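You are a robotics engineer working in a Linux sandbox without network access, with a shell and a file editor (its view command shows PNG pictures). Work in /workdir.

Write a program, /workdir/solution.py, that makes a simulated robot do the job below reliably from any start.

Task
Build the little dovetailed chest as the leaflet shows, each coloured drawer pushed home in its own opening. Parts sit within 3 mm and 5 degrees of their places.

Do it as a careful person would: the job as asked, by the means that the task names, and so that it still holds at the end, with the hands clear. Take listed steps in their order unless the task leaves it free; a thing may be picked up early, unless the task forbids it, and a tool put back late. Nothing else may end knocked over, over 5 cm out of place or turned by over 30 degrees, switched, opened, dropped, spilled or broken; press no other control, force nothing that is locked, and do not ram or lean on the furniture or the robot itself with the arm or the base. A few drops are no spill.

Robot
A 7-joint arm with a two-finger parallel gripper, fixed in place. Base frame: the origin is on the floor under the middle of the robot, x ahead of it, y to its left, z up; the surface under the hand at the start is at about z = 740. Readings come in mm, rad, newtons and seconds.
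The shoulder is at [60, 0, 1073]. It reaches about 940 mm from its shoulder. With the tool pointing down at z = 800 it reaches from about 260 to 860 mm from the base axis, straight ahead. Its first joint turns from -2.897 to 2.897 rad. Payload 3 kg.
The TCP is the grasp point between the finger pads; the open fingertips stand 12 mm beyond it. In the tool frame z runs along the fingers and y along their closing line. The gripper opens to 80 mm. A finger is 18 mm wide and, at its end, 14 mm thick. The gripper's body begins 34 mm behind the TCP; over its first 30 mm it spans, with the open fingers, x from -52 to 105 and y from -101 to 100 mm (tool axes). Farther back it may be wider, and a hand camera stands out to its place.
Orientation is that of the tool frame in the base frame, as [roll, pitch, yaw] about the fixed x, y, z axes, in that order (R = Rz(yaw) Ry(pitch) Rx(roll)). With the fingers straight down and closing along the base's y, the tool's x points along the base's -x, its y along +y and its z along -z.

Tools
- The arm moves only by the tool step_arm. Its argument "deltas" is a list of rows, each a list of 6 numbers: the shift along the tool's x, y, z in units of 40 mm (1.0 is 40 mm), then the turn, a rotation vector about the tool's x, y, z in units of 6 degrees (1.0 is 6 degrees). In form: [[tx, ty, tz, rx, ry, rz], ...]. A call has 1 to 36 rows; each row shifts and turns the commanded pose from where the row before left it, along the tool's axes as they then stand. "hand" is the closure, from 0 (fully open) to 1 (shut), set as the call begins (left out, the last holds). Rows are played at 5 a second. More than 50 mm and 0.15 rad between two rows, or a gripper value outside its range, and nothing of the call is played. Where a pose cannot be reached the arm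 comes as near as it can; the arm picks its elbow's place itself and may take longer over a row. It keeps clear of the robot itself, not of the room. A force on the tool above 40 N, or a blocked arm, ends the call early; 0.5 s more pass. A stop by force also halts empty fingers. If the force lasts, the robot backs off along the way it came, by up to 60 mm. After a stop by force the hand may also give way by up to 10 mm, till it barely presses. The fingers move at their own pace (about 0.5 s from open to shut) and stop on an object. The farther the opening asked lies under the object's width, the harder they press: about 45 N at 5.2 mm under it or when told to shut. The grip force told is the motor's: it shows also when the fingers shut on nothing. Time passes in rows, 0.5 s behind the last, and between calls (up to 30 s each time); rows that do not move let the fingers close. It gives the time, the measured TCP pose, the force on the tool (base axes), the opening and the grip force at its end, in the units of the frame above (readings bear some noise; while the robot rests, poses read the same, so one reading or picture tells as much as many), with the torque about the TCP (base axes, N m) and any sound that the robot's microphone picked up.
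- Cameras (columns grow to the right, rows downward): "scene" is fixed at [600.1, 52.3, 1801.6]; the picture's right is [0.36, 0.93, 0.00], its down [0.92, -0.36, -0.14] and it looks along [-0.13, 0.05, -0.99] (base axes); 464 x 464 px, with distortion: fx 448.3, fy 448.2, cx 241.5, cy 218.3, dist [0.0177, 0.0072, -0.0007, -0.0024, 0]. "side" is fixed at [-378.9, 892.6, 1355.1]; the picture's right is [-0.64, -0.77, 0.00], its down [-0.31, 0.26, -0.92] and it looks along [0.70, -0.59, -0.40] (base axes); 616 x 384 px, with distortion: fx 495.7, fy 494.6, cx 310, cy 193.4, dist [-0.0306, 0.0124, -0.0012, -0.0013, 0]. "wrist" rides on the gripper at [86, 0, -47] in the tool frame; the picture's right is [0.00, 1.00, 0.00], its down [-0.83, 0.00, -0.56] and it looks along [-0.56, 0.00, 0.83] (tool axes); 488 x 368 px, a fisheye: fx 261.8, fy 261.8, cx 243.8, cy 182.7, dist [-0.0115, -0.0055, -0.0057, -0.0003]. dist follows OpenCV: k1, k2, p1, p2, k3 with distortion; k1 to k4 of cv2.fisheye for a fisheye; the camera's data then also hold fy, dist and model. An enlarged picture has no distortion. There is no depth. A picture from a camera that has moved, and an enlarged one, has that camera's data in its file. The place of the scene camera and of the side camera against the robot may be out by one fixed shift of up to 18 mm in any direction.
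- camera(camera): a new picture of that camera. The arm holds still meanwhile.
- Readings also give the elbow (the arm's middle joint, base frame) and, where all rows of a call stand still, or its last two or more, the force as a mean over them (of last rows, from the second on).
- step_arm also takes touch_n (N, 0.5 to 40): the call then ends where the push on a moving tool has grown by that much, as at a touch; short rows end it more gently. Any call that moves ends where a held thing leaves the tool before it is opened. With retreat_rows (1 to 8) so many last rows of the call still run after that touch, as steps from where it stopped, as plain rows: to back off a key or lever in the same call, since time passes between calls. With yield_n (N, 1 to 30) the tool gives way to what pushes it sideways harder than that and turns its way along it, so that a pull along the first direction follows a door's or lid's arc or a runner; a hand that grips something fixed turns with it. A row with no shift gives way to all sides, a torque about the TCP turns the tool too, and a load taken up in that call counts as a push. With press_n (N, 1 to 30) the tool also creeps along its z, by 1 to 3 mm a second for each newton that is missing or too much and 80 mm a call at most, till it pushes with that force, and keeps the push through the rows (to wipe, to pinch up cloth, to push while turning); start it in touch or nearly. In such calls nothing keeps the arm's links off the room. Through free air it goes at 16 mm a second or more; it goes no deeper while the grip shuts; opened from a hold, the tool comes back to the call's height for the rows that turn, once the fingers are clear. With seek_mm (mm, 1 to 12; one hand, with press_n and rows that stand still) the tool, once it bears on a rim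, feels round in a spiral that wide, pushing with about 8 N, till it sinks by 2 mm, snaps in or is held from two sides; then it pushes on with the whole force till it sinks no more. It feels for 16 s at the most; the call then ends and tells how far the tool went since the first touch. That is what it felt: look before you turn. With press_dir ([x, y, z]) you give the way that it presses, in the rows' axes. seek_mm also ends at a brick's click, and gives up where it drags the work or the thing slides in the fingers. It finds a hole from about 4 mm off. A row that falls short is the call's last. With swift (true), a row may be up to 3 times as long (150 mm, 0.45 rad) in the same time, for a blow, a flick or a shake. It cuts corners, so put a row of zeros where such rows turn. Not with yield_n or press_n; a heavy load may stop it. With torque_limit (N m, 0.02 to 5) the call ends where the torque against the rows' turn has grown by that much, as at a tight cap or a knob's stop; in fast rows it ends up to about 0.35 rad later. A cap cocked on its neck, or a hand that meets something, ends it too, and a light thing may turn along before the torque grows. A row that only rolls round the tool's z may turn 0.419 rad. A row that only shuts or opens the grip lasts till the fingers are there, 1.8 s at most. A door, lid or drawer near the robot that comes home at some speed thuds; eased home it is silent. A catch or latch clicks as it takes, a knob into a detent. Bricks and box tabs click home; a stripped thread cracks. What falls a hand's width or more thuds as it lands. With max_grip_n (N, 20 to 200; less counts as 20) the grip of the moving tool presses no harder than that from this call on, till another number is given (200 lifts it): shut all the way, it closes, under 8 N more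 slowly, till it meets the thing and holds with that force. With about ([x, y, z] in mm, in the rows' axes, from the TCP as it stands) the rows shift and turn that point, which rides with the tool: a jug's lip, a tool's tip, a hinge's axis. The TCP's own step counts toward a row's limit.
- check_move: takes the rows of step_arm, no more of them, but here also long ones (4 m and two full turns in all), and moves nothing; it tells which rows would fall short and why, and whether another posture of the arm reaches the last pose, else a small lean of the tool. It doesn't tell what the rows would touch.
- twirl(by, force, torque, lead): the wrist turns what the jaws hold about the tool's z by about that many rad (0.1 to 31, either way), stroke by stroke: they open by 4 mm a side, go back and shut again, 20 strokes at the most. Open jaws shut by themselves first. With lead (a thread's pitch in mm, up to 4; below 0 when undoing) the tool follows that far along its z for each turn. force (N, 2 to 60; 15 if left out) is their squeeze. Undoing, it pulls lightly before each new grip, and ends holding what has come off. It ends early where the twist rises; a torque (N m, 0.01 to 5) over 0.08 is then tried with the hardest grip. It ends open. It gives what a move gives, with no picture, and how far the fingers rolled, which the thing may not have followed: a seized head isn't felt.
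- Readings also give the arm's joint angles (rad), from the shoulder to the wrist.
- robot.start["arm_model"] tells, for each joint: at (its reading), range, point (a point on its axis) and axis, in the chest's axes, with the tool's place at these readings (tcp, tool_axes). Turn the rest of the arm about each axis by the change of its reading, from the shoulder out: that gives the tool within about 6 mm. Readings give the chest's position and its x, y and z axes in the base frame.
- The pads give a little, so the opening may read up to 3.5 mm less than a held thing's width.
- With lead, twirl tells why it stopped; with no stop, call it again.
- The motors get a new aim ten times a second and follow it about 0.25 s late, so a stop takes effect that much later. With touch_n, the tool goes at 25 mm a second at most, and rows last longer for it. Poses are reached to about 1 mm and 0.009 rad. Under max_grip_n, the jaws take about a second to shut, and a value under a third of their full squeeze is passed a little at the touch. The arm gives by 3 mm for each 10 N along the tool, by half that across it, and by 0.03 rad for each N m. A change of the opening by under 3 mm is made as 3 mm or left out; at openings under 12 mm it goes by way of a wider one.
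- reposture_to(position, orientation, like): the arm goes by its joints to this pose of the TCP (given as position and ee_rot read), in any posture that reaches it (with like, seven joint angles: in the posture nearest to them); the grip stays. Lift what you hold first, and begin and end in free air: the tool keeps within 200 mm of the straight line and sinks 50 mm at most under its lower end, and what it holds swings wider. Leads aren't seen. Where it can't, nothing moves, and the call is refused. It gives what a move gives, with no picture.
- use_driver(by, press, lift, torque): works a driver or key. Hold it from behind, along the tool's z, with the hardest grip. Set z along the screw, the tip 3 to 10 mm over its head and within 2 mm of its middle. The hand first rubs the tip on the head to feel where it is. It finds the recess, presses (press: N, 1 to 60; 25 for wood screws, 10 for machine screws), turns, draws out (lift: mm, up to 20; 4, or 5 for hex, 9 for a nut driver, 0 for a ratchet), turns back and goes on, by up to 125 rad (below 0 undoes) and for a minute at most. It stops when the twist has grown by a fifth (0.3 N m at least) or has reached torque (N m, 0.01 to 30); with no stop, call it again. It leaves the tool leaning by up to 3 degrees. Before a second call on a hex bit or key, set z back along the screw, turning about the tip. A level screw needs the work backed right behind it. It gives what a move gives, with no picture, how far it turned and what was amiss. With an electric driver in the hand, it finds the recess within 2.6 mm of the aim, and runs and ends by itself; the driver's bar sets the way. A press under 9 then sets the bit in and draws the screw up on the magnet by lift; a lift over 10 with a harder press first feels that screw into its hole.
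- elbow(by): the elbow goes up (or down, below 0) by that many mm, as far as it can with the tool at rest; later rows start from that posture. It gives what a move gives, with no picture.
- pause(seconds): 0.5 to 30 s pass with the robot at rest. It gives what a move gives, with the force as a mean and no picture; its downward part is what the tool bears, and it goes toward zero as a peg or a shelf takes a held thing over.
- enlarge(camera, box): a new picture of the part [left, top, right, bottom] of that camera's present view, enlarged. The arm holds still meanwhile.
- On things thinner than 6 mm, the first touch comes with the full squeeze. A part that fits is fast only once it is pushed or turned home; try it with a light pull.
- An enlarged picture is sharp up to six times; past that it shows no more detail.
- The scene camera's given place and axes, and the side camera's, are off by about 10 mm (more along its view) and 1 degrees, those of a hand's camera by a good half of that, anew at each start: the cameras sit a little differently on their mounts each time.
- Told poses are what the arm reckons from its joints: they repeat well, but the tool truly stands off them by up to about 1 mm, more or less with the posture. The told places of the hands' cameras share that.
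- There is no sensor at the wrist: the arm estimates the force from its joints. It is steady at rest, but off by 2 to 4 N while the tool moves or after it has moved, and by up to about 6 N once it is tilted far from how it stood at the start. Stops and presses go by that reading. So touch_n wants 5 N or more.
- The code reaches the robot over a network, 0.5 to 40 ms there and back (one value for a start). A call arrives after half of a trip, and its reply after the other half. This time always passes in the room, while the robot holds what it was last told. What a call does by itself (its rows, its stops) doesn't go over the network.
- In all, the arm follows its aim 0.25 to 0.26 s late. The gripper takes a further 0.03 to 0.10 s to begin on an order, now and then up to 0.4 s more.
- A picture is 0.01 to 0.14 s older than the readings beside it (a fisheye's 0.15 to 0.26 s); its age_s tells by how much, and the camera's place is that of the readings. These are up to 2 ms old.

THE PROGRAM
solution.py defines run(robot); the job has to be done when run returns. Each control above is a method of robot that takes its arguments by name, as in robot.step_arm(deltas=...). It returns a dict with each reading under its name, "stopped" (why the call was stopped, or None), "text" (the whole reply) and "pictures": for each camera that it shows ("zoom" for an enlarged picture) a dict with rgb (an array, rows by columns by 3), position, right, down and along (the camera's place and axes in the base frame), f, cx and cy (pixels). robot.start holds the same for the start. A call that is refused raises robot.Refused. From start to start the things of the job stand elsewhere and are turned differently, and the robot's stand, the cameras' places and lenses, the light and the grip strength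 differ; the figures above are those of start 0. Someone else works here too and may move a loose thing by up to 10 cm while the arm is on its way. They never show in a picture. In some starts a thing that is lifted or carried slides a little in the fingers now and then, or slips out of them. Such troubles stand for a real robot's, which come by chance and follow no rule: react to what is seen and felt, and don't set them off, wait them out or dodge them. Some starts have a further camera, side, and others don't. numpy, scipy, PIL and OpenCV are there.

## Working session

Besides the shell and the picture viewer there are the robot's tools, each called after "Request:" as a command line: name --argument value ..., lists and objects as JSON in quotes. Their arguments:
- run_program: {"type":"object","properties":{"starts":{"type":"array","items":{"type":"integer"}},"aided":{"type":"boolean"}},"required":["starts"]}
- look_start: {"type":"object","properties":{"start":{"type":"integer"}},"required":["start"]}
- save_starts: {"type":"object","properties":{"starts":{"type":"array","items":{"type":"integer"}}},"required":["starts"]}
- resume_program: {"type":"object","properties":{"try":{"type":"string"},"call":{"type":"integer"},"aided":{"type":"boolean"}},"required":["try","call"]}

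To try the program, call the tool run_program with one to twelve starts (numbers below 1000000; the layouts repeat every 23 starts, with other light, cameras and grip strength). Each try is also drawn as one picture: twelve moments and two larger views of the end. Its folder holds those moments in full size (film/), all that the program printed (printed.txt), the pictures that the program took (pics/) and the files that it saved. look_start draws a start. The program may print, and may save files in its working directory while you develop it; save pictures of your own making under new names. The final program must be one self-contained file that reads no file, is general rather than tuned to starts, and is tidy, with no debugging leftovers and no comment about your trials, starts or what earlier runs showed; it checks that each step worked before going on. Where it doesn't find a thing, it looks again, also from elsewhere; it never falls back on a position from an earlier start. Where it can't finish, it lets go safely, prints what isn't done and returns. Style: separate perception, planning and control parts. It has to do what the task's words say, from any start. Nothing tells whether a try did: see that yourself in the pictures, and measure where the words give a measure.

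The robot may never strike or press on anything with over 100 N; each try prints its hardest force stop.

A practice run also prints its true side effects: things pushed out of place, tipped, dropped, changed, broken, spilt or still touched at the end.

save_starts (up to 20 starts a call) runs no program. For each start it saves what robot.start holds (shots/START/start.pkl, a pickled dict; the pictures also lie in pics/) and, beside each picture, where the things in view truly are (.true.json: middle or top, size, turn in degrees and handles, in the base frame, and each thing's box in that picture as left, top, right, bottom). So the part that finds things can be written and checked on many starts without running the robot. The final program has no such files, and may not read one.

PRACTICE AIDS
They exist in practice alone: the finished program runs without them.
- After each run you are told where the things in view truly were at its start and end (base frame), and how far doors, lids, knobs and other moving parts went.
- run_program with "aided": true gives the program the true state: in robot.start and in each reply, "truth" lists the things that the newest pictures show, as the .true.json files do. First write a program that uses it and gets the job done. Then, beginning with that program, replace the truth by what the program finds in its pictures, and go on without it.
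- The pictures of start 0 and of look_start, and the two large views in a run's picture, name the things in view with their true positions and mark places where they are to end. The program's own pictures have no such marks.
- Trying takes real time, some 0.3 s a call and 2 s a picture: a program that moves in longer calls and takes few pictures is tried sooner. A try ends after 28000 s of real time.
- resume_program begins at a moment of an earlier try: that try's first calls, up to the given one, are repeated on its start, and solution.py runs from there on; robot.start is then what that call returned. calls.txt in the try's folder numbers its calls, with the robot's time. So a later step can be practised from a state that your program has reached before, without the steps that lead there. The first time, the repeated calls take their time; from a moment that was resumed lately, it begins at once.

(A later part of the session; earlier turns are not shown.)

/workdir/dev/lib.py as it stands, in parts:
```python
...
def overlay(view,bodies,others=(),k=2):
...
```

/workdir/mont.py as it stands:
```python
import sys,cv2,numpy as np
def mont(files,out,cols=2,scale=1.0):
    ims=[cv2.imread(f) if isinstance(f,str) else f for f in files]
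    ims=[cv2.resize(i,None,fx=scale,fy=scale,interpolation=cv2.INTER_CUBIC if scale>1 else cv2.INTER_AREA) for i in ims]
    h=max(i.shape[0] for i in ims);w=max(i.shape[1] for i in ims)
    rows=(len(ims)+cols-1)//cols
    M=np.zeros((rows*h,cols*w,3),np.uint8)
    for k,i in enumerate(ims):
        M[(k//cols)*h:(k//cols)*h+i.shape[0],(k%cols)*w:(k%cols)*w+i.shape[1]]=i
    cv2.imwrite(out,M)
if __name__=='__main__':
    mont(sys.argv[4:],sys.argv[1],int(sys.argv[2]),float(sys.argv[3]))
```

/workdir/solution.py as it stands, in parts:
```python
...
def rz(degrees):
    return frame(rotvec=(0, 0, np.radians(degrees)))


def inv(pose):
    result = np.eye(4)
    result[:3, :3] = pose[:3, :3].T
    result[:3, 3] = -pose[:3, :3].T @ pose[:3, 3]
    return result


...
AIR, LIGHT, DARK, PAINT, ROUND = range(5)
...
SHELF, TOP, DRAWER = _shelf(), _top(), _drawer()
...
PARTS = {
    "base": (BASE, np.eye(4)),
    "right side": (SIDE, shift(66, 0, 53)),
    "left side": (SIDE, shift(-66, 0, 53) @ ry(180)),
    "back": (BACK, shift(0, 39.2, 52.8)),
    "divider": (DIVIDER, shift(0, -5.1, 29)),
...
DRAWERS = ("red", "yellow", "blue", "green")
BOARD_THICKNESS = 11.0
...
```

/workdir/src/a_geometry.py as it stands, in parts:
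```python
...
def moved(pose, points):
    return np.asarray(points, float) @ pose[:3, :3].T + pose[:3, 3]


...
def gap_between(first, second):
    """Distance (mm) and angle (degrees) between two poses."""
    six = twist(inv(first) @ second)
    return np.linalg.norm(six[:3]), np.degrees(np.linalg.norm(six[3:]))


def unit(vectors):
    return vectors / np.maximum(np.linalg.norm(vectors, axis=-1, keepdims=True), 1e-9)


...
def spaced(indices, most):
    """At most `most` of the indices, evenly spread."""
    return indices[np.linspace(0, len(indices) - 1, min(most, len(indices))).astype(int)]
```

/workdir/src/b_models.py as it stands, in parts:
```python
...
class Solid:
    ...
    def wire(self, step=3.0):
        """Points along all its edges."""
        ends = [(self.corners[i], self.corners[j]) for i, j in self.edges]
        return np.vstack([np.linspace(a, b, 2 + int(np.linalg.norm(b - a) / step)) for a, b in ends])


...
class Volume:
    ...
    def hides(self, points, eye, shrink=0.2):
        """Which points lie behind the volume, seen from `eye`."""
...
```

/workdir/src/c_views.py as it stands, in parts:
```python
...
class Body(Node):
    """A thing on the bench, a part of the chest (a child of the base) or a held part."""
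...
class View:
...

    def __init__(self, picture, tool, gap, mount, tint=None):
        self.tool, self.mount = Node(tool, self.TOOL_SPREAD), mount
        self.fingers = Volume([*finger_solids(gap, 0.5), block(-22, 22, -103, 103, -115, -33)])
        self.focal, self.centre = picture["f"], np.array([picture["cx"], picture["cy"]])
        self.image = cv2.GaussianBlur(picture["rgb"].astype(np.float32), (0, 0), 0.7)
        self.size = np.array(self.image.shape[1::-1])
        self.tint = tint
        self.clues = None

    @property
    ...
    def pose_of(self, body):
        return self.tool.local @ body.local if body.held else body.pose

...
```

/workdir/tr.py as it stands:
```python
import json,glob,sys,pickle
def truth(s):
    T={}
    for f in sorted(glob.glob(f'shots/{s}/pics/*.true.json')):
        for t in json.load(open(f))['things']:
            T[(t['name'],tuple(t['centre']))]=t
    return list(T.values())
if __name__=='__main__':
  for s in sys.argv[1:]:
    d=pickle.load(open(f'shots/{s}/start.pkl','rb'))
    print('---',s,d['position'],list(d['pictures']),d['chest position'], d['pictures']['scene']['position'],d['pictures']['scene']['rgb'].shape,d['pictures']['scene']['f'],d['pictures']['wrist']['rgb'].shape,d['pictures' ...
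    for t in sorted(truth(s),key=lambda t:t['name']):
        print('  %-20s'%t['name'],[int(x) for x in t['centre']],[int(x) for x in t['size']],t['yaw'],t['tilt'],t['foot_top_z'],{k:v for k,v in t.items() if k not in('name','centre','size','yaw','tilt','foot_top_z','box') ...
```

View /workdir/v/a.png

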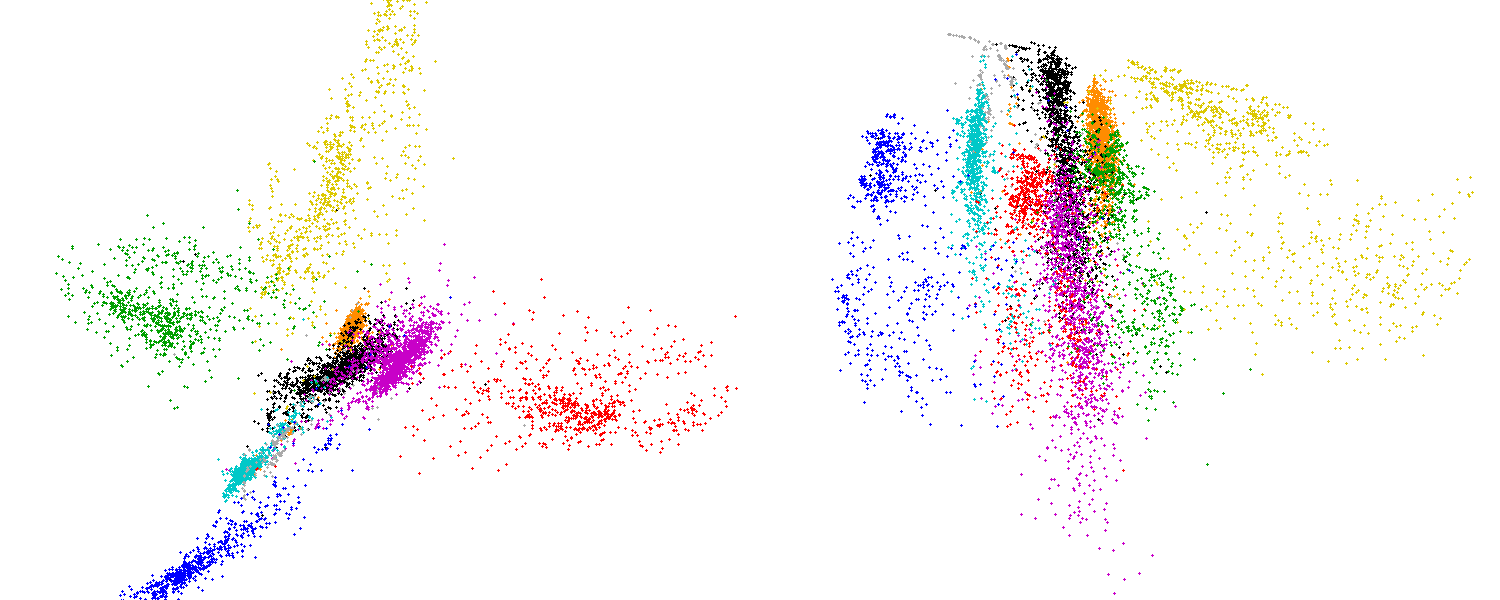

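```bash
cd /workdir && python3 - <<'E'
s=open('src/c_views.py').read()
s=s.replace('''    def __init__(self, picture, tool, gap, mount, tint=None):''','''    def __init__(self, picture, tool, gap, mount):''')
s=s.replace('''        self.tint = tint
        self.clues = None
''','')
open('src/c_views.py','w').write(s)
E
cat > src/d_search.py <<'E'


# ======================================================================================
# Perception: searching pictures for a shape
# ======================================================================================

# Warmth, redness (both against the bench's wood) and log brightness: means, then spreads.
COLOURS = {
    "bench": ((0.0, 0.0, 5.05), (0.05, 0.018, 0.35)),
    LIGHT: ((-0.11, 0.04, 5.1), (0.09, 0.035, 0.4)),
    DARK: ((0.03, 0.15, 4.4), (0.11, 0.04, 0.45)),
    GREY: ((-0.53, 0.0, 4.9), (0.08, 0.03, 0.35)),
    PAPER: ((-0.40, 0.02, 5.4), (0.12, 0.03, 0.15)),
    "red": ((0.35, 0.63, 4.6), (0.25, 0.18, 0.5)),
    "yellow": ((0.40, -0.30, 4.9), (0.35, 0.10, 0.5)),
    "blue": ((-0.88, 0.04, 4.7), (0.17, 0.06, 0.5)),
    "green": ((-0.37, -0.44, 4.7), (0.15, 0.12, 0.5)),
}


def tones(image):
    red, green, blue = np.moveaxis(np.log(image + 8), -1, 0)
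    return np.stack([red - blue, red - green - 0.74 * (green - blue), (red + green + blue) / 3], -1)


def bench_tint(views):
    """Warmth and redness of the bench, the warmest large area in the views."""
    found = np.vstack([tones(view.image[::4, ::4]).reshape(-1, 3)[:, :2] for view in views])
    yellowness = found[:, 0] - found[:, 1]
    tint = np.median(found[yellowness > np.percentile(yellowness, 70)], 0)
    for _ in range(5):
        tint = np.median(found[np.linalg.norm((found - tint) * [1, 2], axis=1) < 0.08], 0)
    return np.r_[tint, 0].astype(np.float32)


@lru_cache(maxsize=4000)
def outlook(shape, eye, most):
    """The edge points, with their directions and weights, and the face points seen from `eye`."""
    eye = np.array(eye)
    slant = abs((unit(shape.edge_points - eye) * shape.edge_directions).sum(1))
    edges = np.flatnonzero((slant < 0.95) & (shape.edge_weight > 0.3)
                           & ~shape.hides(shape.edge_points, eye, 0.1))
    edges = spaced(edges, most)
    facing = (unit(eye - shape.face_points) * shape.face_normals).sum(1) > 0.2
    facing &= ~shape.hides(shape.face_points, eye, 0.1)
    faces = {m: shape.face_points[spaced(np.flatnonzero(facing & (shape.face_material == m)), most // 4)]
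             for m in set(shape.face_material[facing]) - {ROUND}}
    return shape.edge_marks[edges], shape.edge_directions[edges], faces


class Clues:
    """Maps of a view's edges and colours, from fine to coarse."""

    def __init__(self, view, tint):
        self.view = view
        across, down = (cv2.Sobel(view.image, -1, *d, scale=1 / 8) for d in ((1, 0), (0, 1)))
        # Doubling the gradient's angle makes both polarities of an edge count alike.
        field = np.dstack([(across ** 2 - down ** 2).sum(2), 2 * (across * down).sum(2)])
        contrast = np.sqrt(np.linalg.norm(field, axis=2)) / (view.image.mean(2) + 60)
        self.field = unit(field) * np.clip((contrast - 0.012) / 0.035, 0, 1)[..., None]
        seen = tones(view.image) - tint
        odds = {name: (1 + (((seen - mean) / spread) ** 2).sum(2) / 10) ** -6.5 / np.prod(spread) ** 0.5
                for name, (mean, spread) in COLOURS.items()}
        total = sum(odds.values()) + 0.1
        self.colours = {name: (chance / total).astype(np.float32) for name, chance in odds.items()}
        self.cover(())

    def cover(self, bodies):
        """Leave out what the fingers and these bodies fill."""
        view = self.view
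        self.open = np.ones(view.image.shape[:2], np.float32)
        volumes = [(view.fingers, view.tool.local)] + [(b.shape, view.pose_of(b)) for b in bodies]
        for volume, pose in volumes:
            for solid in volume.solids:
                points = moved(inv(view.camera) @ pose, solid.wire(20))
                pixels = view.pixels(points[points[:, 2] > 10]).astype(np.int32)
                if len(pixels):
                    cv2.fillConvexPoly(self.open, cv2.convexHull(pixels), 0)
        self.open = cv2.erode(self.open, np.ones((3, 3), np.uint8))
        self.levels = {}

    def level(self, key, level):
        if (key, level) not in self.levels:
            if level:
                maps = cv2.pyrDown(self.level(key, level - 1))
                if key == "edges":
                    maps[..., :2] /= np.maximum(np.linalg.norm(maps[..., :2], axis=2), 0.6)[..., None]
            else:
                maps = self.field if key == "edges" else self.colours[key]
                maps = np.dstack([maps, np.ones_like(self.open)]) * self.open[..., None]
            self.levels[key, level] = maps.astype(np.float32)
        return self.levels[key, level]

    def sample(self, key, level, u, v):
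        return cv2.remap(self.level(key, level), u / 2 ** level, v / 2 ** level, cv2.INTER_LINEAR)

    def tally(self, body, poses, tolerance, most):
        """For each pose: matched and seen shares of the edges, then of each material."""
        view = self.view
        relative = (inv(view.camera) @ poses)[:, :3].astype(np.float32)
        lens = np.array([[view.focal, 0, view.centre[0]], [0, view.focal, view.centre[1]], [0, 0, 1]])
        matrices = lens.astype(np.float32) @ relative
        materials = sorted(set(body.shape.face_material) - {ROUND})
        sums = np.zeros((len(poses), 1 + len(materials), 2))
        depth = np.maximum(relative[:, 2, 3], 1)
        outside = abs(view.pixels(relative[:, :, 3]) - view.size / 2) - view.size / 2
        near = np.flatnonzero(outside.max(1) < 0.7 * body.shape.radius * view.focal / depth)
        if not len(near):
            return sums
        distance = np.median(np.maximum(depth[near], 60))
        level = int(np.clip(np.round(np.log2(tolerance * view.focal / distance / 1.4)), 0, 5))
        cell = 0.25 * 1.3 ** np.round(np.log(distance) / np.log(1.3))
        eyes = -np.einsum("nij,ni->nj", relative[near, :, :3], relative[near, :, 3])
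        cells = np.round(eyes / cell).astype(int)
        codes = cells @ [1, 1000, 1000000]
        for code in np.unique(codes):
            group = near[codes == code]
            eye = tuple(cells[np.argmax(codes == code)] * cell)
            points, directions, faces = outlook(body.shape, eye, most)
            if not len(points):
                continue
            u, v = self._project(matrices[group], points)
            du, dv = np.subtract(self._project(matrices[group], points + directions), (u, v))
            found = self.sample("edges", level, u, v)
            match = (found[..., 0] * (dv * dv - du * du) - 2 * found[..., 1] * du * dv)
            sums[group, 0] = np.c_[(match / (du * du + dv * dv + 1e-6)).mean(1), found[..., 2].mean(1)]
            for material, points in faces.items():
                key = body.name if material == PAINT else material
                found = self.sample(key, level, *self._project(matrices[group], points))
                sums[group, 1 + materials.index(material)] = found.mean(1)
        return sums

    @staticmethod
    def _project(matrices, points):
        homogeneous = np.c_[points, np.ones(len(points))].astype(np.float32).T
        u, v, w = (matrices[:, row] @ homogeneous for row in range(3))
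        w = np.maximum(w, 1)
        return u / w, v / w


def likeness(body, poses, clues, tolerance, most=160):
    """How well the body would match the pictures at each pose, from 0 to about 1."""
    sums = 0
    for clue in clues:
        placed = clue.view.tool.local @ poses if body.held else poses
        sums = sums + np.concatenate([clue.tally(body, placed[k:k + 100000], tolerance, most)
                                      for k in range(0, len(poses), 100000)])
    shares = np.maximum(sums[..., 0], 0) / (sums[..., 1] + 0.15)
    return shares[:, 0] * (shares[:, 1:] + 0.1).prod(1) ** (0.7 / (shares.shape[1] - 1))


def jittered(poses, spread, count, random):
    """`count` poses round each given one (itself the first), spread in the parent's axes."""
    noise = random.normal(size=(len(poses), count, 6)) * np.r_[spread[:3], np.radians(spread[3:])]
    noise[:, 0] = 0
    turns = Rotation.from_rotvec(noise[..., 3:].reshape(-1, 3)).as_matrix()
    result = np.repeat(poses, count, axis=0)
    result[:, :3, :3] = turns @ result[:, :3, :3]
    result[:, :3, 3] += noise[..., :3].reshape(-1, 3)
    return result


def distinct(poses, scores, shape, count, apart):
    """The best poses, no two of them nearer than `apart` at every corner."""
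    order = np.argsort(-scores)[:40 * count]
    probes = np.c_[np.diag(shape.high), np.ones(3)].T
    marks = (poses[order] @ probes)[:, :3]
    alive, chosen = np.ones(len(order), bool), []
    while alive.any() and len(chosen) < count:
        best = np.argmax(alive)
        chosen.append(order[best])
        for symmetry in shape.symmetries:
            twin = (poses[order[best]] @ symmetry @ probes)[:3]
            alive &= np.linalg.norm(marks - twin, axis=1).max(1) > apart
    return poses[chosen], scores[chosen]


def climb(body, seeds, clues, tolerance, freedom, rounds=5):
    """Improve the seeds by ever smaller random steps; gives the best few and their likeness."""
    random = np.random.default_rng(0)
    reach = np.r_[1, 1, 1, [np.degrees(1 / body.shape.radius)] * 3] * freedom
    for _ in range(rounds):
        count = int(np.clip(2400 // len(seeds), 40, 400))
        poses = jittered(seeds, 0.6 * tolerance * reach, count, random).reshape(-1, count, 4, 4)
        scores = likeness(body, poses.reshape(-1, 4, 4), clues, tolerance).reshape(-1, count)
        poses = poses[np.arange(len(poses)), scores.argmax(1)]
        seeds, scores = distinct(poses, scores.max(1), body.shape, max(4, len(seeds) // 2), tolerance)
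        tolerance *= 0.72
    return seeds, scores


def sweep(body, clues, centre, reach, stances):
    """Search the bench within `reach` of `centre` for the body in one of these stances."""
    shape = body.shape
    step = max(6.0, shape.radius / 14)
    axis = np.arange(-reach, reach + 1, step)
    spots = np.stack(np.meshgrid(axis, axis), -1).reshape(-1, 2)
    spots = spots[np.linalg.norm(spots, axis=1) <= reach] + centre[:2]
    key = body.name if body.name in DRAWERS else min(set(shape.face_material), key=lambda m: m != DARK)
    poses = []
    for stance in stances:
        height = TABLE + BOARD_THICKNESS * (body.name in PARTS) * 0.7 - moved(stance, shape.corners)[:, 2].min()
        places = np.c_[spots, np.full(len(spots), height)]
        places = places[colour_near(clues, key, places, 0.8 * shape.radius)]
        halved = any(np.allclose(rz(180) @ stance, stance @ s, atol=1e-6) for s in shape.symmetries)
        for yaw in np.arange(0, 180 if halved else 360, np.degrees(1.5 * step / shape.radius)):
            turned = np.repeat([rz(yaw) @ stance], len(places), axis=0).astype(np.float32)
            turned[:, :3, 3] = places
            poses.append(turned)
    poses = np.concatenate(poses)
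    if not len(poses):
        return poses, np.zeros(0)
    seeds, _ = distinct(poses, likeness(body, poses, clues, step, 56), shape, 60, 2 * step)
    tilt = 1.5 if shape in (DRAWER, SHELF) else 0.4 * (body.name in PARTS)
    return climb(body, seeds.astype(float), clues, step, np.array([1, 1, 0.5 * (tilt > 0), tilt, tilt, 1]))


def colour_near(clues, key, places, radius):
    """Which places have a patch of this colour within `radius`, in some view."""
    near = np.zeros(len(places), bool)
    for clue in clues:
        points = moved(inv(clue.view.camera), places)
        width = int(np.clip(radius * clue.view.focal / np.median(points[:, 2]) / 2, 1, 100))
        patches = cv2.dilate(clue.level(key, 1)[..., 0], np.ones((2 * width + 1,) * 2, np.uint8))
        u, v = np.round(clue.view.pixels(points) / 2).astype(int).T
        inside = (u >= 0) & (v >= 0) & (u < patches.shape[1]) & (v < patches.shape[0])
        near[inside] |= patches[v[inside], u[inside]] > 0.45
    return near
E
cat > dev/t4.py <<'E'
exec(open('/workdir/dev/lib.py').read())
D=pickle.load(open('/workdir/dev/fitted.pkl','rb'))
for s in map(int,sys.argv[1:]):
    V,B=D[s];t=time.time();tint=bench_tint(V);C=[Clues(v,tint) for v in V];found=[];line=''
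    centre=B['base'].pose[:3,3]
    for name in ('leaflet','base','top','red','yellow','blue','green','right side','left side','shelf','back','divider','carcase board','drawer board'):
        t=time.time();b=Body(name,PARTS[name][0] if name in PARTS else FIXTURES[name],np.eye(4))
        P,sc=sweep(b,C,centre,600,[np.eye(4)])
        b.local=P[0];found.append(b)
        for c in C:c.cover(found)
        cand=[B[n] for n in B if B[n].shape is b.shape and (n==name or 'side' in n)]
        if cand:
            T=min(cand,key=lambda c:np.linalg.norm(c.pose[:3,3]-P[0][:3,3]))
            e=min((gap_between(T.pose@y,P[0]) for y in b.shape.symmetries+b.shape.lookalikes),key=lambda e:e[1])
        else: e=(-1,-1)
        far=[x for p,x in zip(P,sc) if np.linalg.norm(p[:3,3]-P[0][:3,3])>20]
        line+='%s %.2f/%.2f %.0fmm %.0fd %.1fs%s| '%(name[:5],sc[0],max(far+[0]),*e,time.time()-t,' ***' if e[0]>8 or e[1]>10 else '')
    print(s,line,flush=True)
    mont([overlay(v,found) for v in V],'/workdir/v/a.png',3,.66)
E
python3 dev/t4.py 0 1
```

```text
0 leafl 0.58/0.00 -1mm -1d 0.7s| base 0.81/0.00 -1mm -1d 3.6s| top 0.69/0.00 -1mm -1d 1.8s| red 0.66/0.00 -1mm -1d 0.4s| yello 0.65/0.00 -1mm -1d 0.3s| blue 0.63/0.00 -1mm -1d 0.3s| green 0.65/0.00 -1mm -1d 0.3s| right 0.57/0.44 -1mm -1d 1.1s| left  0.48/0.00 -1mm -1d 0.9s| shelf 0.63/0.00 -1mm -1d 1.8s| back 0.58/0.52 -1mm -1d 1.6s| divid 0.79/0.47 -1mm -1d 0.9s| carca 0.74/0.45 -1mm -1d 0.6s| drawe 0.73/0.46 -1mm -1d 0.5s| 
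1 leafl 0.54/0.00 -1mm -1d 0.6s| base 0.80/0.00 -1mm -1d 3.4s| top 0.70/0.00 -1mm -1d 1.7s| red 0.69/0.00 -1mm -1d 0.3s| yello 0.67/0.00 -1mm -1d 0.5s| blue 0.65/0.00 -1mm -1d 0.5s| green 0.72/0.00 -1mm -1d 0.3s| right 0.58/0.52 -1mm -1d 1.1s| left  0.58/0.00 -1mm -1d 1.1s| shelf 0.66/0.00 -1mm -1d 1.8s| back 0.48/0.46 -1mm -1d 1.6s| divid 0.84/0.50 -1mm -1d 0.8s| carca 0.81/0.55 -1mm -1d 0.8s| drawe 0.80/0.68 -1mm -1d 0.6s| 
```

```bash
cd /workdir && sed -i "s/if B\[n\].shape is b.shape and (n==name or 'side' in n)\]/if n==name or ('side' in n and 'side' in name)]/; s/%.0fd %.1fs%s| '%(name\[:5\],sc\[0\],max(far+\[0\]),\*e,time.time()-t,/%.0fd%s|'%(name[:3],sc[0],max(far+[0]),*e,/; s/%.2f\/%.2f %.0fmm/%.2f\/%.1f %.0f/" dev/t4.py && export OMP_NUM_THREADS=1 OPENBLAS_NUM_THREADS=1 && (python3 dev/t4.py 0 1 2 3 4 5 6 7 8 9 > /tmp/o1 & python3 dev/t4.py 10 11 12 13 14 15 16 17 19 21 > /tmp/o2; wait); cat /tmp/o1 /tmp/o2
```

```text
0 lea 0.58/0.0 3 1d|bas 0.81/0.0 1 1d|top 0.69/0.0 1 1d|red 0.66/0.0 1 3d|yel 0.65/0.0 1 2d|blu 0.63/0.0 1 1d|gre 0.65/0.0 1 1d|rig 0.57/0.4 0 1d|lef 0.48/0.0 3 3d|she 0.63/0.0 4 3d|bac 0.58/0.5 5 4d|div 0.79/0.5 2 2d|car 0.74/0.4 1 0d|dra 0.73/0.5 1 0d|
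1 lea 0.54/0.0 -1 -1d|bas 0.80/0.0 2 1d|top 0.70/0.0 0 1d|red 0.69/0.0 0 2d|yel 0.67/0.0 1 1d|blu 0.65/0.0 2 3d|gre 0.72/0.0 3 3d|rig 0.58/0.5 1 1d|lef 0.58/0.0 2 3d|she 0.66/0.0 6 1d|bac 0.48/0.5 5 3d|div 0.84/0.5 2 5d|car 0.81/0.6 1 1d|dra 0.80/0.7 1 0d|
2 lea 0.59/0.4 -1 -1d|bas 0.75/0.0 2 1d|top 0.56/0.0 2 1d|red 0.68/0.0 3 5d|yel 0.67/0.0 5 28d ***|blu 0.61/0.0 4 17d ***|gre 0.69/0.0 1 3d|rig 0.49/0.5 1 1d|lef 0.48/0.0 3 2d|she 0.65/0.0 2 2d|bac 0.51/0.0 195 5d ***|div 0.71/0.0 2 2d|car 0.65/0.5 -1 -1d|dra 0.75/0.5 1 0d|
3 lea 0.63/0.0 -1 -1d|bas 0.77/0.0 2 1d|top 0.67/0.0 3 1d|red 0.68/0.0 3 5d|yel 0.73/0.0 1 1d|blu 0.67/0.0 2 6d|gre 0.71/0.0 1 2d|rig 0.57/0.5 1 1d|lef 0.55/0.0 4 4d|she 0.74/0.0 1 1d|bac 0.47/0.0 163 4d ***|div 0.80/0.6 3 3d|car 0.69/0.4 -1 -1d|dra 0.78/0.4 1 0d|
4 lea 0.62/0.0 -1 -1d|bas 0.69/0.0 2 1d|top 0.56/0.0 2 1d|red 0.64/0.0 2 5d|yel 0.71/0.0 2 3d|blu 0.70/0.0 12 11d ***|gre 0.71/0.0 1 2d|rig 0.56/0.5 1 1d|lef 0.56/0.0 2 2d|she 0.46/0.0 1 3d|bac 0.42/0.4 233 7d ***|div 0.71/0.6 1 2d|car 0.58/0.4 1 0d|dra 0.72/0.4 -1 -1d|
5 lea 0.43/0.4 -1 -1d|bas 0.55/0.0 1 1d|top 0.44/0.0 1 2d|red 0.65/0.0 2 2d|yel 0.72/0.0 1 1d|blu 0.77/0.0 1 27d ***|gre 0.60/0.0 3 1d|rig 0.47/0.4 4 2d|lef 0.48/0.0 8 2d ***|she 0.38/0.4 569 18d ***|bac 0.50/0.4 3 1d|div 0.61/0.5 2 5d|car 0.53/0.4 2 1d|dra 0.70/0.5 -1 -1d|
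6 lea 0.56/0.3 3 0d|bas 0.76/0.0 3 2d|top 0.67/0.0 1 1d|red 0.66/0.0 0 1d|yel 0.68/0.0 1 2d|blu 0.68/0.0 3 6d|gre 0.70/0.0 1 2d|rig 0.53/0.5 7 2d|lef 0.48/0.0 16 4d ***|she 0.70/0.0 4 1d|bac 0.67/0.0 6 3d|div 0.79/0.0 3 5d|car 0.76/0.5 -1 -1d|dra 0.81/0.0 1 0d|
7 lea 0.63/0.3 -1 -1d|bas 0.69/0.0 1 0d|top 0.64/0.0 1 1d|red 0.73/0.0 0 2d|yel 0.73/0.0 2 5d|blu 0.73/0.0 2 3d|gre 0.69/0.0 3 5d|rig 0.53/0.5 0 2d|lef 0.49/0.0 10 4d ***|she 0.56/0.4 7 2d|bac 0.61/0.6 150 0d ***|div 0.79/0.0 2 3d|car 0.71/0.4 -1 -1d|dra 0.76/0.5 1 0d|
8 lea 0.49/0.3 -1 -1d|bas 0.69/0.0 1 1d|top 0.61/0.0 1 1d|red 0.70/0.0 0 2d|yel 0.74/0.0 0 1d|blu 0.71/0.0 2 2d|gre 0.68/0.0 2 2d|rig 0.46/0.0 7 2d|lef 0.47/0.0 5 2d|she 0.51/0.0 7 8d|bac 0.50/0.5 193 6d ***|div 0.70/0.6 1 2d|car 0.63/0.4 1 0d|dra 0.79/0.4 -1 -1d|
9 lea 0.17/0.2 -1 -1d|bas 0.50/0.0 4 1d|top 0.33/0.0 1 1d|red 0.53/0.0 4 2d|yel 0.64/0.0 3 3d|blu 0.65/0.0 1 2d|gre 0.55/0.0 3 26d ***|rig 0.48/0.4 3 2d|lef 0.44/0.0 4 4d|she 0.44/0.0 541 63d ***|bac 0.47/0.5 232 13d ***|div 0.37/0.4 229 77d ***|car 0.56/0.4 -1 -1d|dra 0.70/0.5 1 0d|
10 lea 0.55/0.4 -1 -1d|bas 0.76/0.0 2 0d|top 0.60/0.0 1 1d|red 0.66/0.0 1 3d|yel 0.66/0.0 2 1d|blu 0.67/0.0 1 1d|gre 0.66/0.0 1 1d|rig 0.60/0.5 1 2d|lef 0.53/0.0 2 3d|she 0.49/0.0 4 1d|bac 0.46/0.4 780 6d ***|div 0.79/0.6 2 2d|car 0.65/0.5 -1 -1d|dra 0.83/0.6 -1 -1d|
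11 lea 0.29/0.2 -1 -1d|bas 0.78/0.0 1 1d|top 0.62/0.0 1 0d|red 0.69/0.0 1 4d|yel 0.75/0.0 1 2d|blu 0.73/0.0 2 5d|gre 0.67/0.0 1 5d|rig 0.56/0.5 1 2d|lef 0.54/0.0 2 1d|she 0.61/0.0 1 1d|bac 0.51/0.0 197 9d ***|div 0.69/0.7 4 3d|car 0.68/0.5 -1 -1d|dra 0.80/0.6 2 0d|
12 lea 0.32/0.3 -1 -1d|bas 0.67/0.0 3 1d|top 0.59/0.0 2 1d|red 0.72/0.0 1 1d|yel 0.73/0.0 1 1d|blu 0.67/0.0 1 10d|gre 0.67/0.0 2 2d|rig 0.52/0.5 2 3d|lef 0.49/0.3 2 4d|she 0.58/0.4 2 2d|bac 0.49/0.0 273 4d ***|div 0.72/0.5 4 4d|car 0.59/0.5 -1 -1d|dra 0.79/0.5 1 0d|
13 lea 0.61/0.3 -1 -1d|bas 0.69/0.0 0 1d|top 0.61/0.0 1 2d|red 0.73/0.0 2 1d|yel 0.71/0.0 1 2d|blu 0.73/0.0 1 2d|gre 0.63/0.0 1 1d|rig 0.48/0.5 2 2d|lef 0.46/0.0 4 3d|she 0.48/0.0 4 5d|bac 0.66/0.6 167 2d ***|div 0.71/0.4 2 2d|car 0.60/0.4 -1 -1d|dra 0.73/0.4 1 0d|
14 lea 0.57/0.0 1 0d|bas 0.71/0.0 1 1d|top 0.56/0.0 1 1d|red 0.75/0.0 2 2d|yel 0.73/0.0 1 3d|blu 0.65/0.0 7 2d|gre 0.72/0.0 1 3d|rig 0.56/0.5 0 1d|lef 0.58/0.0 1 1d|she 0.54/0.0 2 1d|bac 0.42/0.4 285 18d ***|div 0.74/0.6 5 4d|car 0.61/0.4 1 0d|dra 0.78/0.0 1 0d|
15 lea 0.58/0.0 -1 -1d|bas 0.67/0.0 2 1d|top 0.61/0.0 2 2d|red 0.58/0.0 7 5d|yel 0.70/0.0 2 2d|blu 0.68/0.0 1 2d|gre 0.69/0.0 3 4d|rig 0.56/0.5 2 2d|lef 0.59/0.0 2 1d|she 0.64/0.0 1 2d|bac 0.51/0.5 6 1d|div 0.73/0.0 3 5d|car 0.77/0.4 -1 -1d|dra 0.71/0.5 1 0d|
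16 lea 0.38/0.3 -1 -1d|bas 0.74/0.0 1 0d|top 0.67/0.0 0 0d|red 0.67/0.0 1 2d|yel 0.72/0.0 1 2d|blu 0.75/0.0 1 3d|gre 0.65/0.0 4 6d|rig 0.53/0.5 3 2d|lef 0.53/0.0 8 1d|she 0.63/0.0 3 1d|bac 0.39/0.0 248 3d ***|div 0.78/0.6 1 2d|car 0.69/0.5 1 0d|dra 0.80/0.5 -1 -1d|
17 lea 0.52/0.0 -1 -1d|bas 0.76/0.0 3 1d|top 0.69/0.0 0 2d|red 0.73/0.0 1 4d|yel 0.72/0.0 1 2d|blu 0.61/0.0 2 2d|gre 0.66/0.0 2 4d|rig 0.57/0.4 2 2d|lef 0.51/0.0 1 3d|she 0.70/0.0 2 1d|bac 0.47/0.5 202 2d ***|div 0.76/0.0 2 5d|car 0.70/0.5 -1 -1d|dra 0.81/0.5 1 0d|
19 lea 0.59/0.0 -1 -1d|bas 0.79/0.0 1 1d|top 0.68/0.0 1 2d|red 0.68/0.0 1 1d|yel 0.62/0.0 1 2d|blu 0.70/0.0 3 4d|gre 0.69/0.0 2 3d|rig 0.50/0.5 2 1d|lef 0.48/0.0 7 2d|she 0.65/0.5 3 1d|bac 0.53/0.5 4 4d|div 0.78/0.6 2 2d|car 0.75/0.5 -1 -1d|dra 0.79/0.5 1 0d|
21 lea 0.54/0.3 -1 -1d|bas 0.74/0.0 2 1d|top 0.64/0.0 1 1d|red 0.70/0.0 1 1d|yel 0.77/0.0 2 17d ***|blu 0.78/0.0 2 1d|gre 0.71/0.0 1 1d|rig 0.60/0.5 2 1d|lef 0.55/0.0 1 1d|she 0.72/0.0 1 0d|bac 0.44/0.4 264 11d ***|div 0.73/0.0 1 1d|car 0.63/0.4 -1 -1d|dra 0.78/0.5 -1 -1d|
```

```bash
cd /workdir && for s in 9 2 14; do python3 dev/t4.py $s >/dev/null; cp v/a.png v/s$s.png; done; python3 mont.py v/a.png 1 0.8 v/s9.png v/s2.png v/s14.png
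```

```text
(no output)
```

View /workdir/v/a.png

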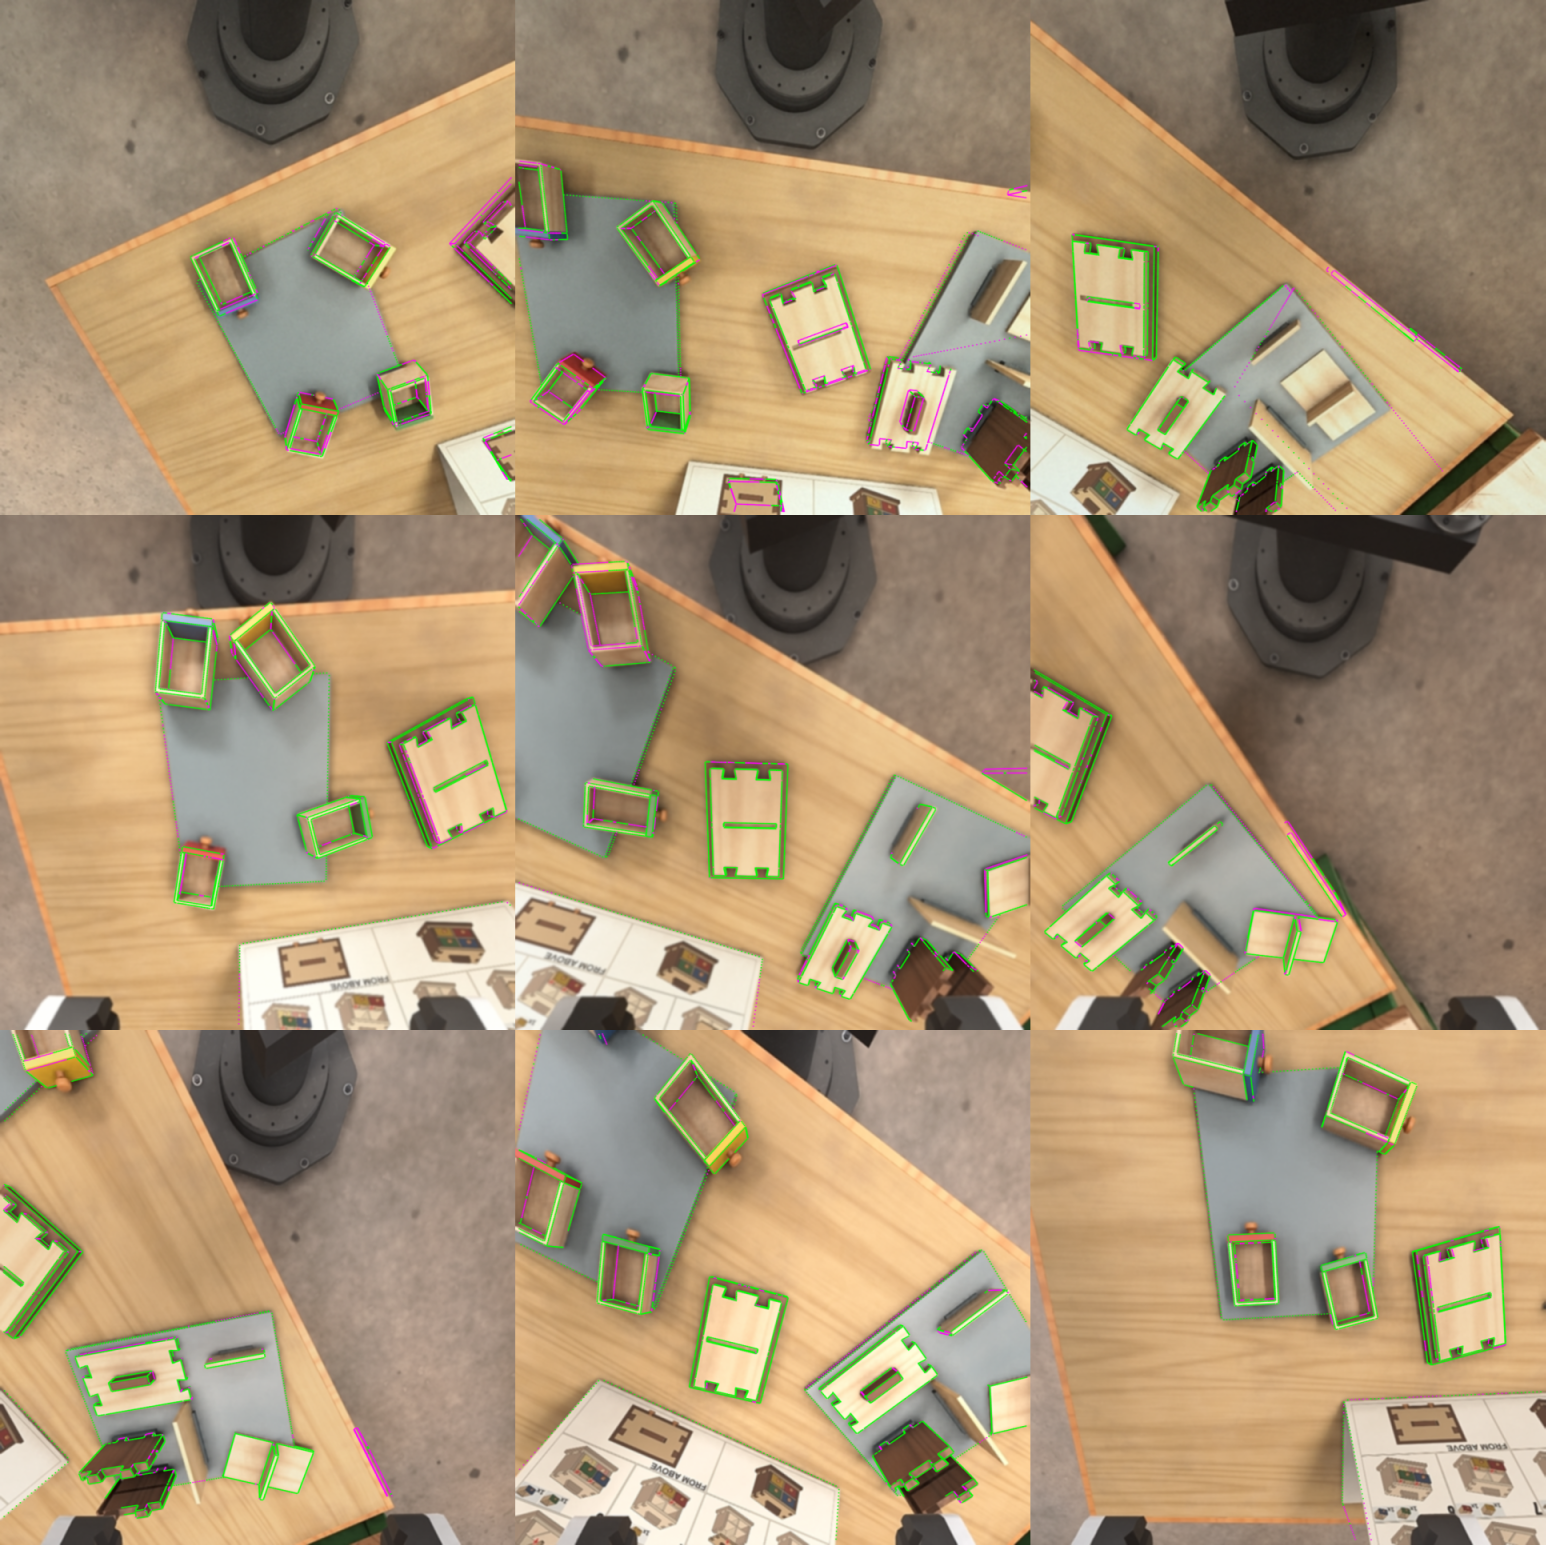

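```bash
cd /workdir && python3 - <<'E'
s=open('src/d_search.py').read()
s=s.replace('''    DARK: ((0.03''','''    "shade": ((0.0, 0.07, 4.6), (0.08, 0.025, 0.3)),
    DARK: ((0.03''')
s=s.replace('''    """The edge points, with their directions and weights, and the face points seen from `eye`."""''','''    """What of the shape is seen from `eye`: its edges, the air past their ends, and its faces."""''')
s=s.replace('''    edges = spaced(edges, most)
''','''    onward = np.vstack([shape.edge_directions[edges], -shape.edge_directions[edges]])
    past = np.tile(shape.edge_points[edges], (2, 1)) + 18 * onward
    free = np.flatnonzero((shape.distance(past) > 8) & ~shape.hides(past, eye))
    edges, free = spaced(edges, most), spaced(free, most // 4)
''')
s=s.replace('''    return shape.edge_marks[edges], shape.edge_directions[edges], faces
''','''    return [(shape.edge_marks[edges], shape.edge_directions[edges]), (past[free], onward[free])], faces
''')
s=s.replace('''        self.cover(())
''','''        self.colours[LIGHT] += self.colours["shade"]
        self.colours[DARK] += 0.4 * self.colours["shade"]
        self.cover(())
''')
a=s.index("            points, directions, faces = outlook(");b=s.index("            for material, points in faces.items():")
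s=s[:a]+'''            lines, faces = outlook(body.shape, eye, most)
            for row, (points, directions) in enumerate(lines):
                if len(points):
                    u, v = self._project(matrices[group], points)
                    du, dv = np.subtract(self._project(matrices[group], points + directions), (u, v))
                    found = self.sample("edges", level, u, v)
                    match = found[..., 0] * (dv * dv - du * du) - 2 * found[..., 1] * du * dv
                    match /= du * du + dv * dv + 1e-6
                    sums[group, row] = np.c_[match.mean(1), found[..., 2].mean(1)]
'''+s[b:]
s=s.replace("sums[group, 1 + materials.index(material)]","sums[group, 2 + materials.index(material)]").replace("np.zeros((len(poses), 1 + len(materials), 2))","np.zeros((len(poses), 2 + len(materials), 2))")
s=s.replace("matched and seen shares of the edges, then of each material.","matched and seen shares of the edges, of the air past them, of each material.")
s=s.replace('''    return shares[:, 0] * (shares[:, 1:] + 0.1).prod(1) ** (0.7 / (shares.shape[1] - 1))''','''    edges = np.maximum(shares[:, 0] - 0.6 * shares[:, 1], 0)
    return edges * (shares[:, 2:] + 0.1).prod(1) ** (0.7 / (shares.shape[1] - 2))''')
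open('src/d_search.py','w').write(s)
s=open('dev/t4.py').read()
s=s.replace("line+='%s","line+='' if not(e[0]>8 or e[1]>10 or name in('back','shelf','divider')) else '%s")
open('dev/t4.py','w').write(s)
E
export OMP_NUM_THREADS=1 OPENBLAS_NUM_THREADS=1 && (python3 dev/t4.py 0 1 2 3 4 5 6 7 8 9 > /tmp/o1 & python3 dev/t4.py 10 11 12 13 14 15 16 17 19 21 > /tmp/o2; wait); cat /tmp/o1 /tmp/o2
```

```text
0 she 0.63/0.0 10 4d ***|bac 0.60/0.5 5 3d|div 0.75/0.5 4 2d|
1 she 0.67/0.0 3 3d|bac 0.48/0.0 1 2d|div 0.85/0.5 2 5d|
2 yel 0.72/0.0 3 28d ***|blu 0.67/0.0 4 14d ***|she 0.66/0.0 4 1d|bac 0.47/0.4 2 2d|div 0.70/0.4 3 2d|
3 she 0.76/0.0 1 1d|bac 0.45/0.4 169 2d ***|div 0.78/0.6 3 1d|
4 blu 0.71/0.0 9 6d ***|she 0.47/0.0 4 5d|bac 0.46/0.4 175 3d ***|div 0.71/0.0 2 2d|
5 top 0.24/0.2 188 57d ***|blu 0.81/0.0 1 26d ***|rig 0.14/0.1 375 69d ***|lef 0.14/0.1 448 73d ***|she 0.41/0.0 388 16d ***|bac 0.44/0.4 811 17d ***|div 0.50/0.4 57 6d ***|car 0.39/0.3 529 19d ***|
6 lef 0.48/0.0 13 4d ***|she 0.71/0.0 8 2d|bac 0.67/0.0 4 3d|div 0.81/0.5 3 4d|
7 lef 0.49/0.0 10 4d ***|she 0.60/0.0 5 2d|bac 0.48/0.5 171 90d ***|div 0.80/0.5 2 3d|
8 she 0.55/0.0 4 6d|bac 0.50/0.4 177 3d ***|div 0.72/0.6 1 3d|
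9 gre 0.59/0.0 3 26d ***|she 0.45/0.4 539 63d ***|bac 0.38/0.0 581 83d ***|div 0.42/0.4 236 47d ***|
10 she 0.47/0.4 2 3d|bac 0.45/0.4 750 7d ***|div 0.80/0.4 2 2d|
11 she 0.62/0.0 2 1d|bac 0.51/0.4 2 2d|div 0.75/0.5 2 2d|
12 blu 0.70/0.0 2 11d ***|she 0.60/0.0 4 1d|bac 0.47/0.0 426 6d ***|div 0.73/0.5 3 2d|
13 she 0.52/0.0 4 5d|bac 0.50/0.4 156 2d ***|div 0.73/0.0 2 2d|
14 she 0.55/0.0 4 1d|bac 0.50/0.4 5 2d|div 0.76/0.0 1 2d|
15 she 0.69/0.0 2 0d|bac 0.47/0.0 8 5d|div 0.75/0.0 1 1d|
16 lef 0.54/0.0 10 2d ***|she 0.64/0.0 2 1d|bac 0.49/0.4 1 1d|div 0.80/0.4 2 4d|
17 she 0.71/0.0 1 4d|bac 0.47/0.4 5 4d|div 0.78/0.5 3 5d|
19 she 0.65/0.0 4 1d|bac 0.55/0.4 10 2d ***|div 0.84/0.6 1 4d|
21 yel 0.82/0.0 2 17d ***|she 0.74/0.0 2 2d|bac 0.52/0.3 1 1d|div 0.72/0.4 3 1d|
```

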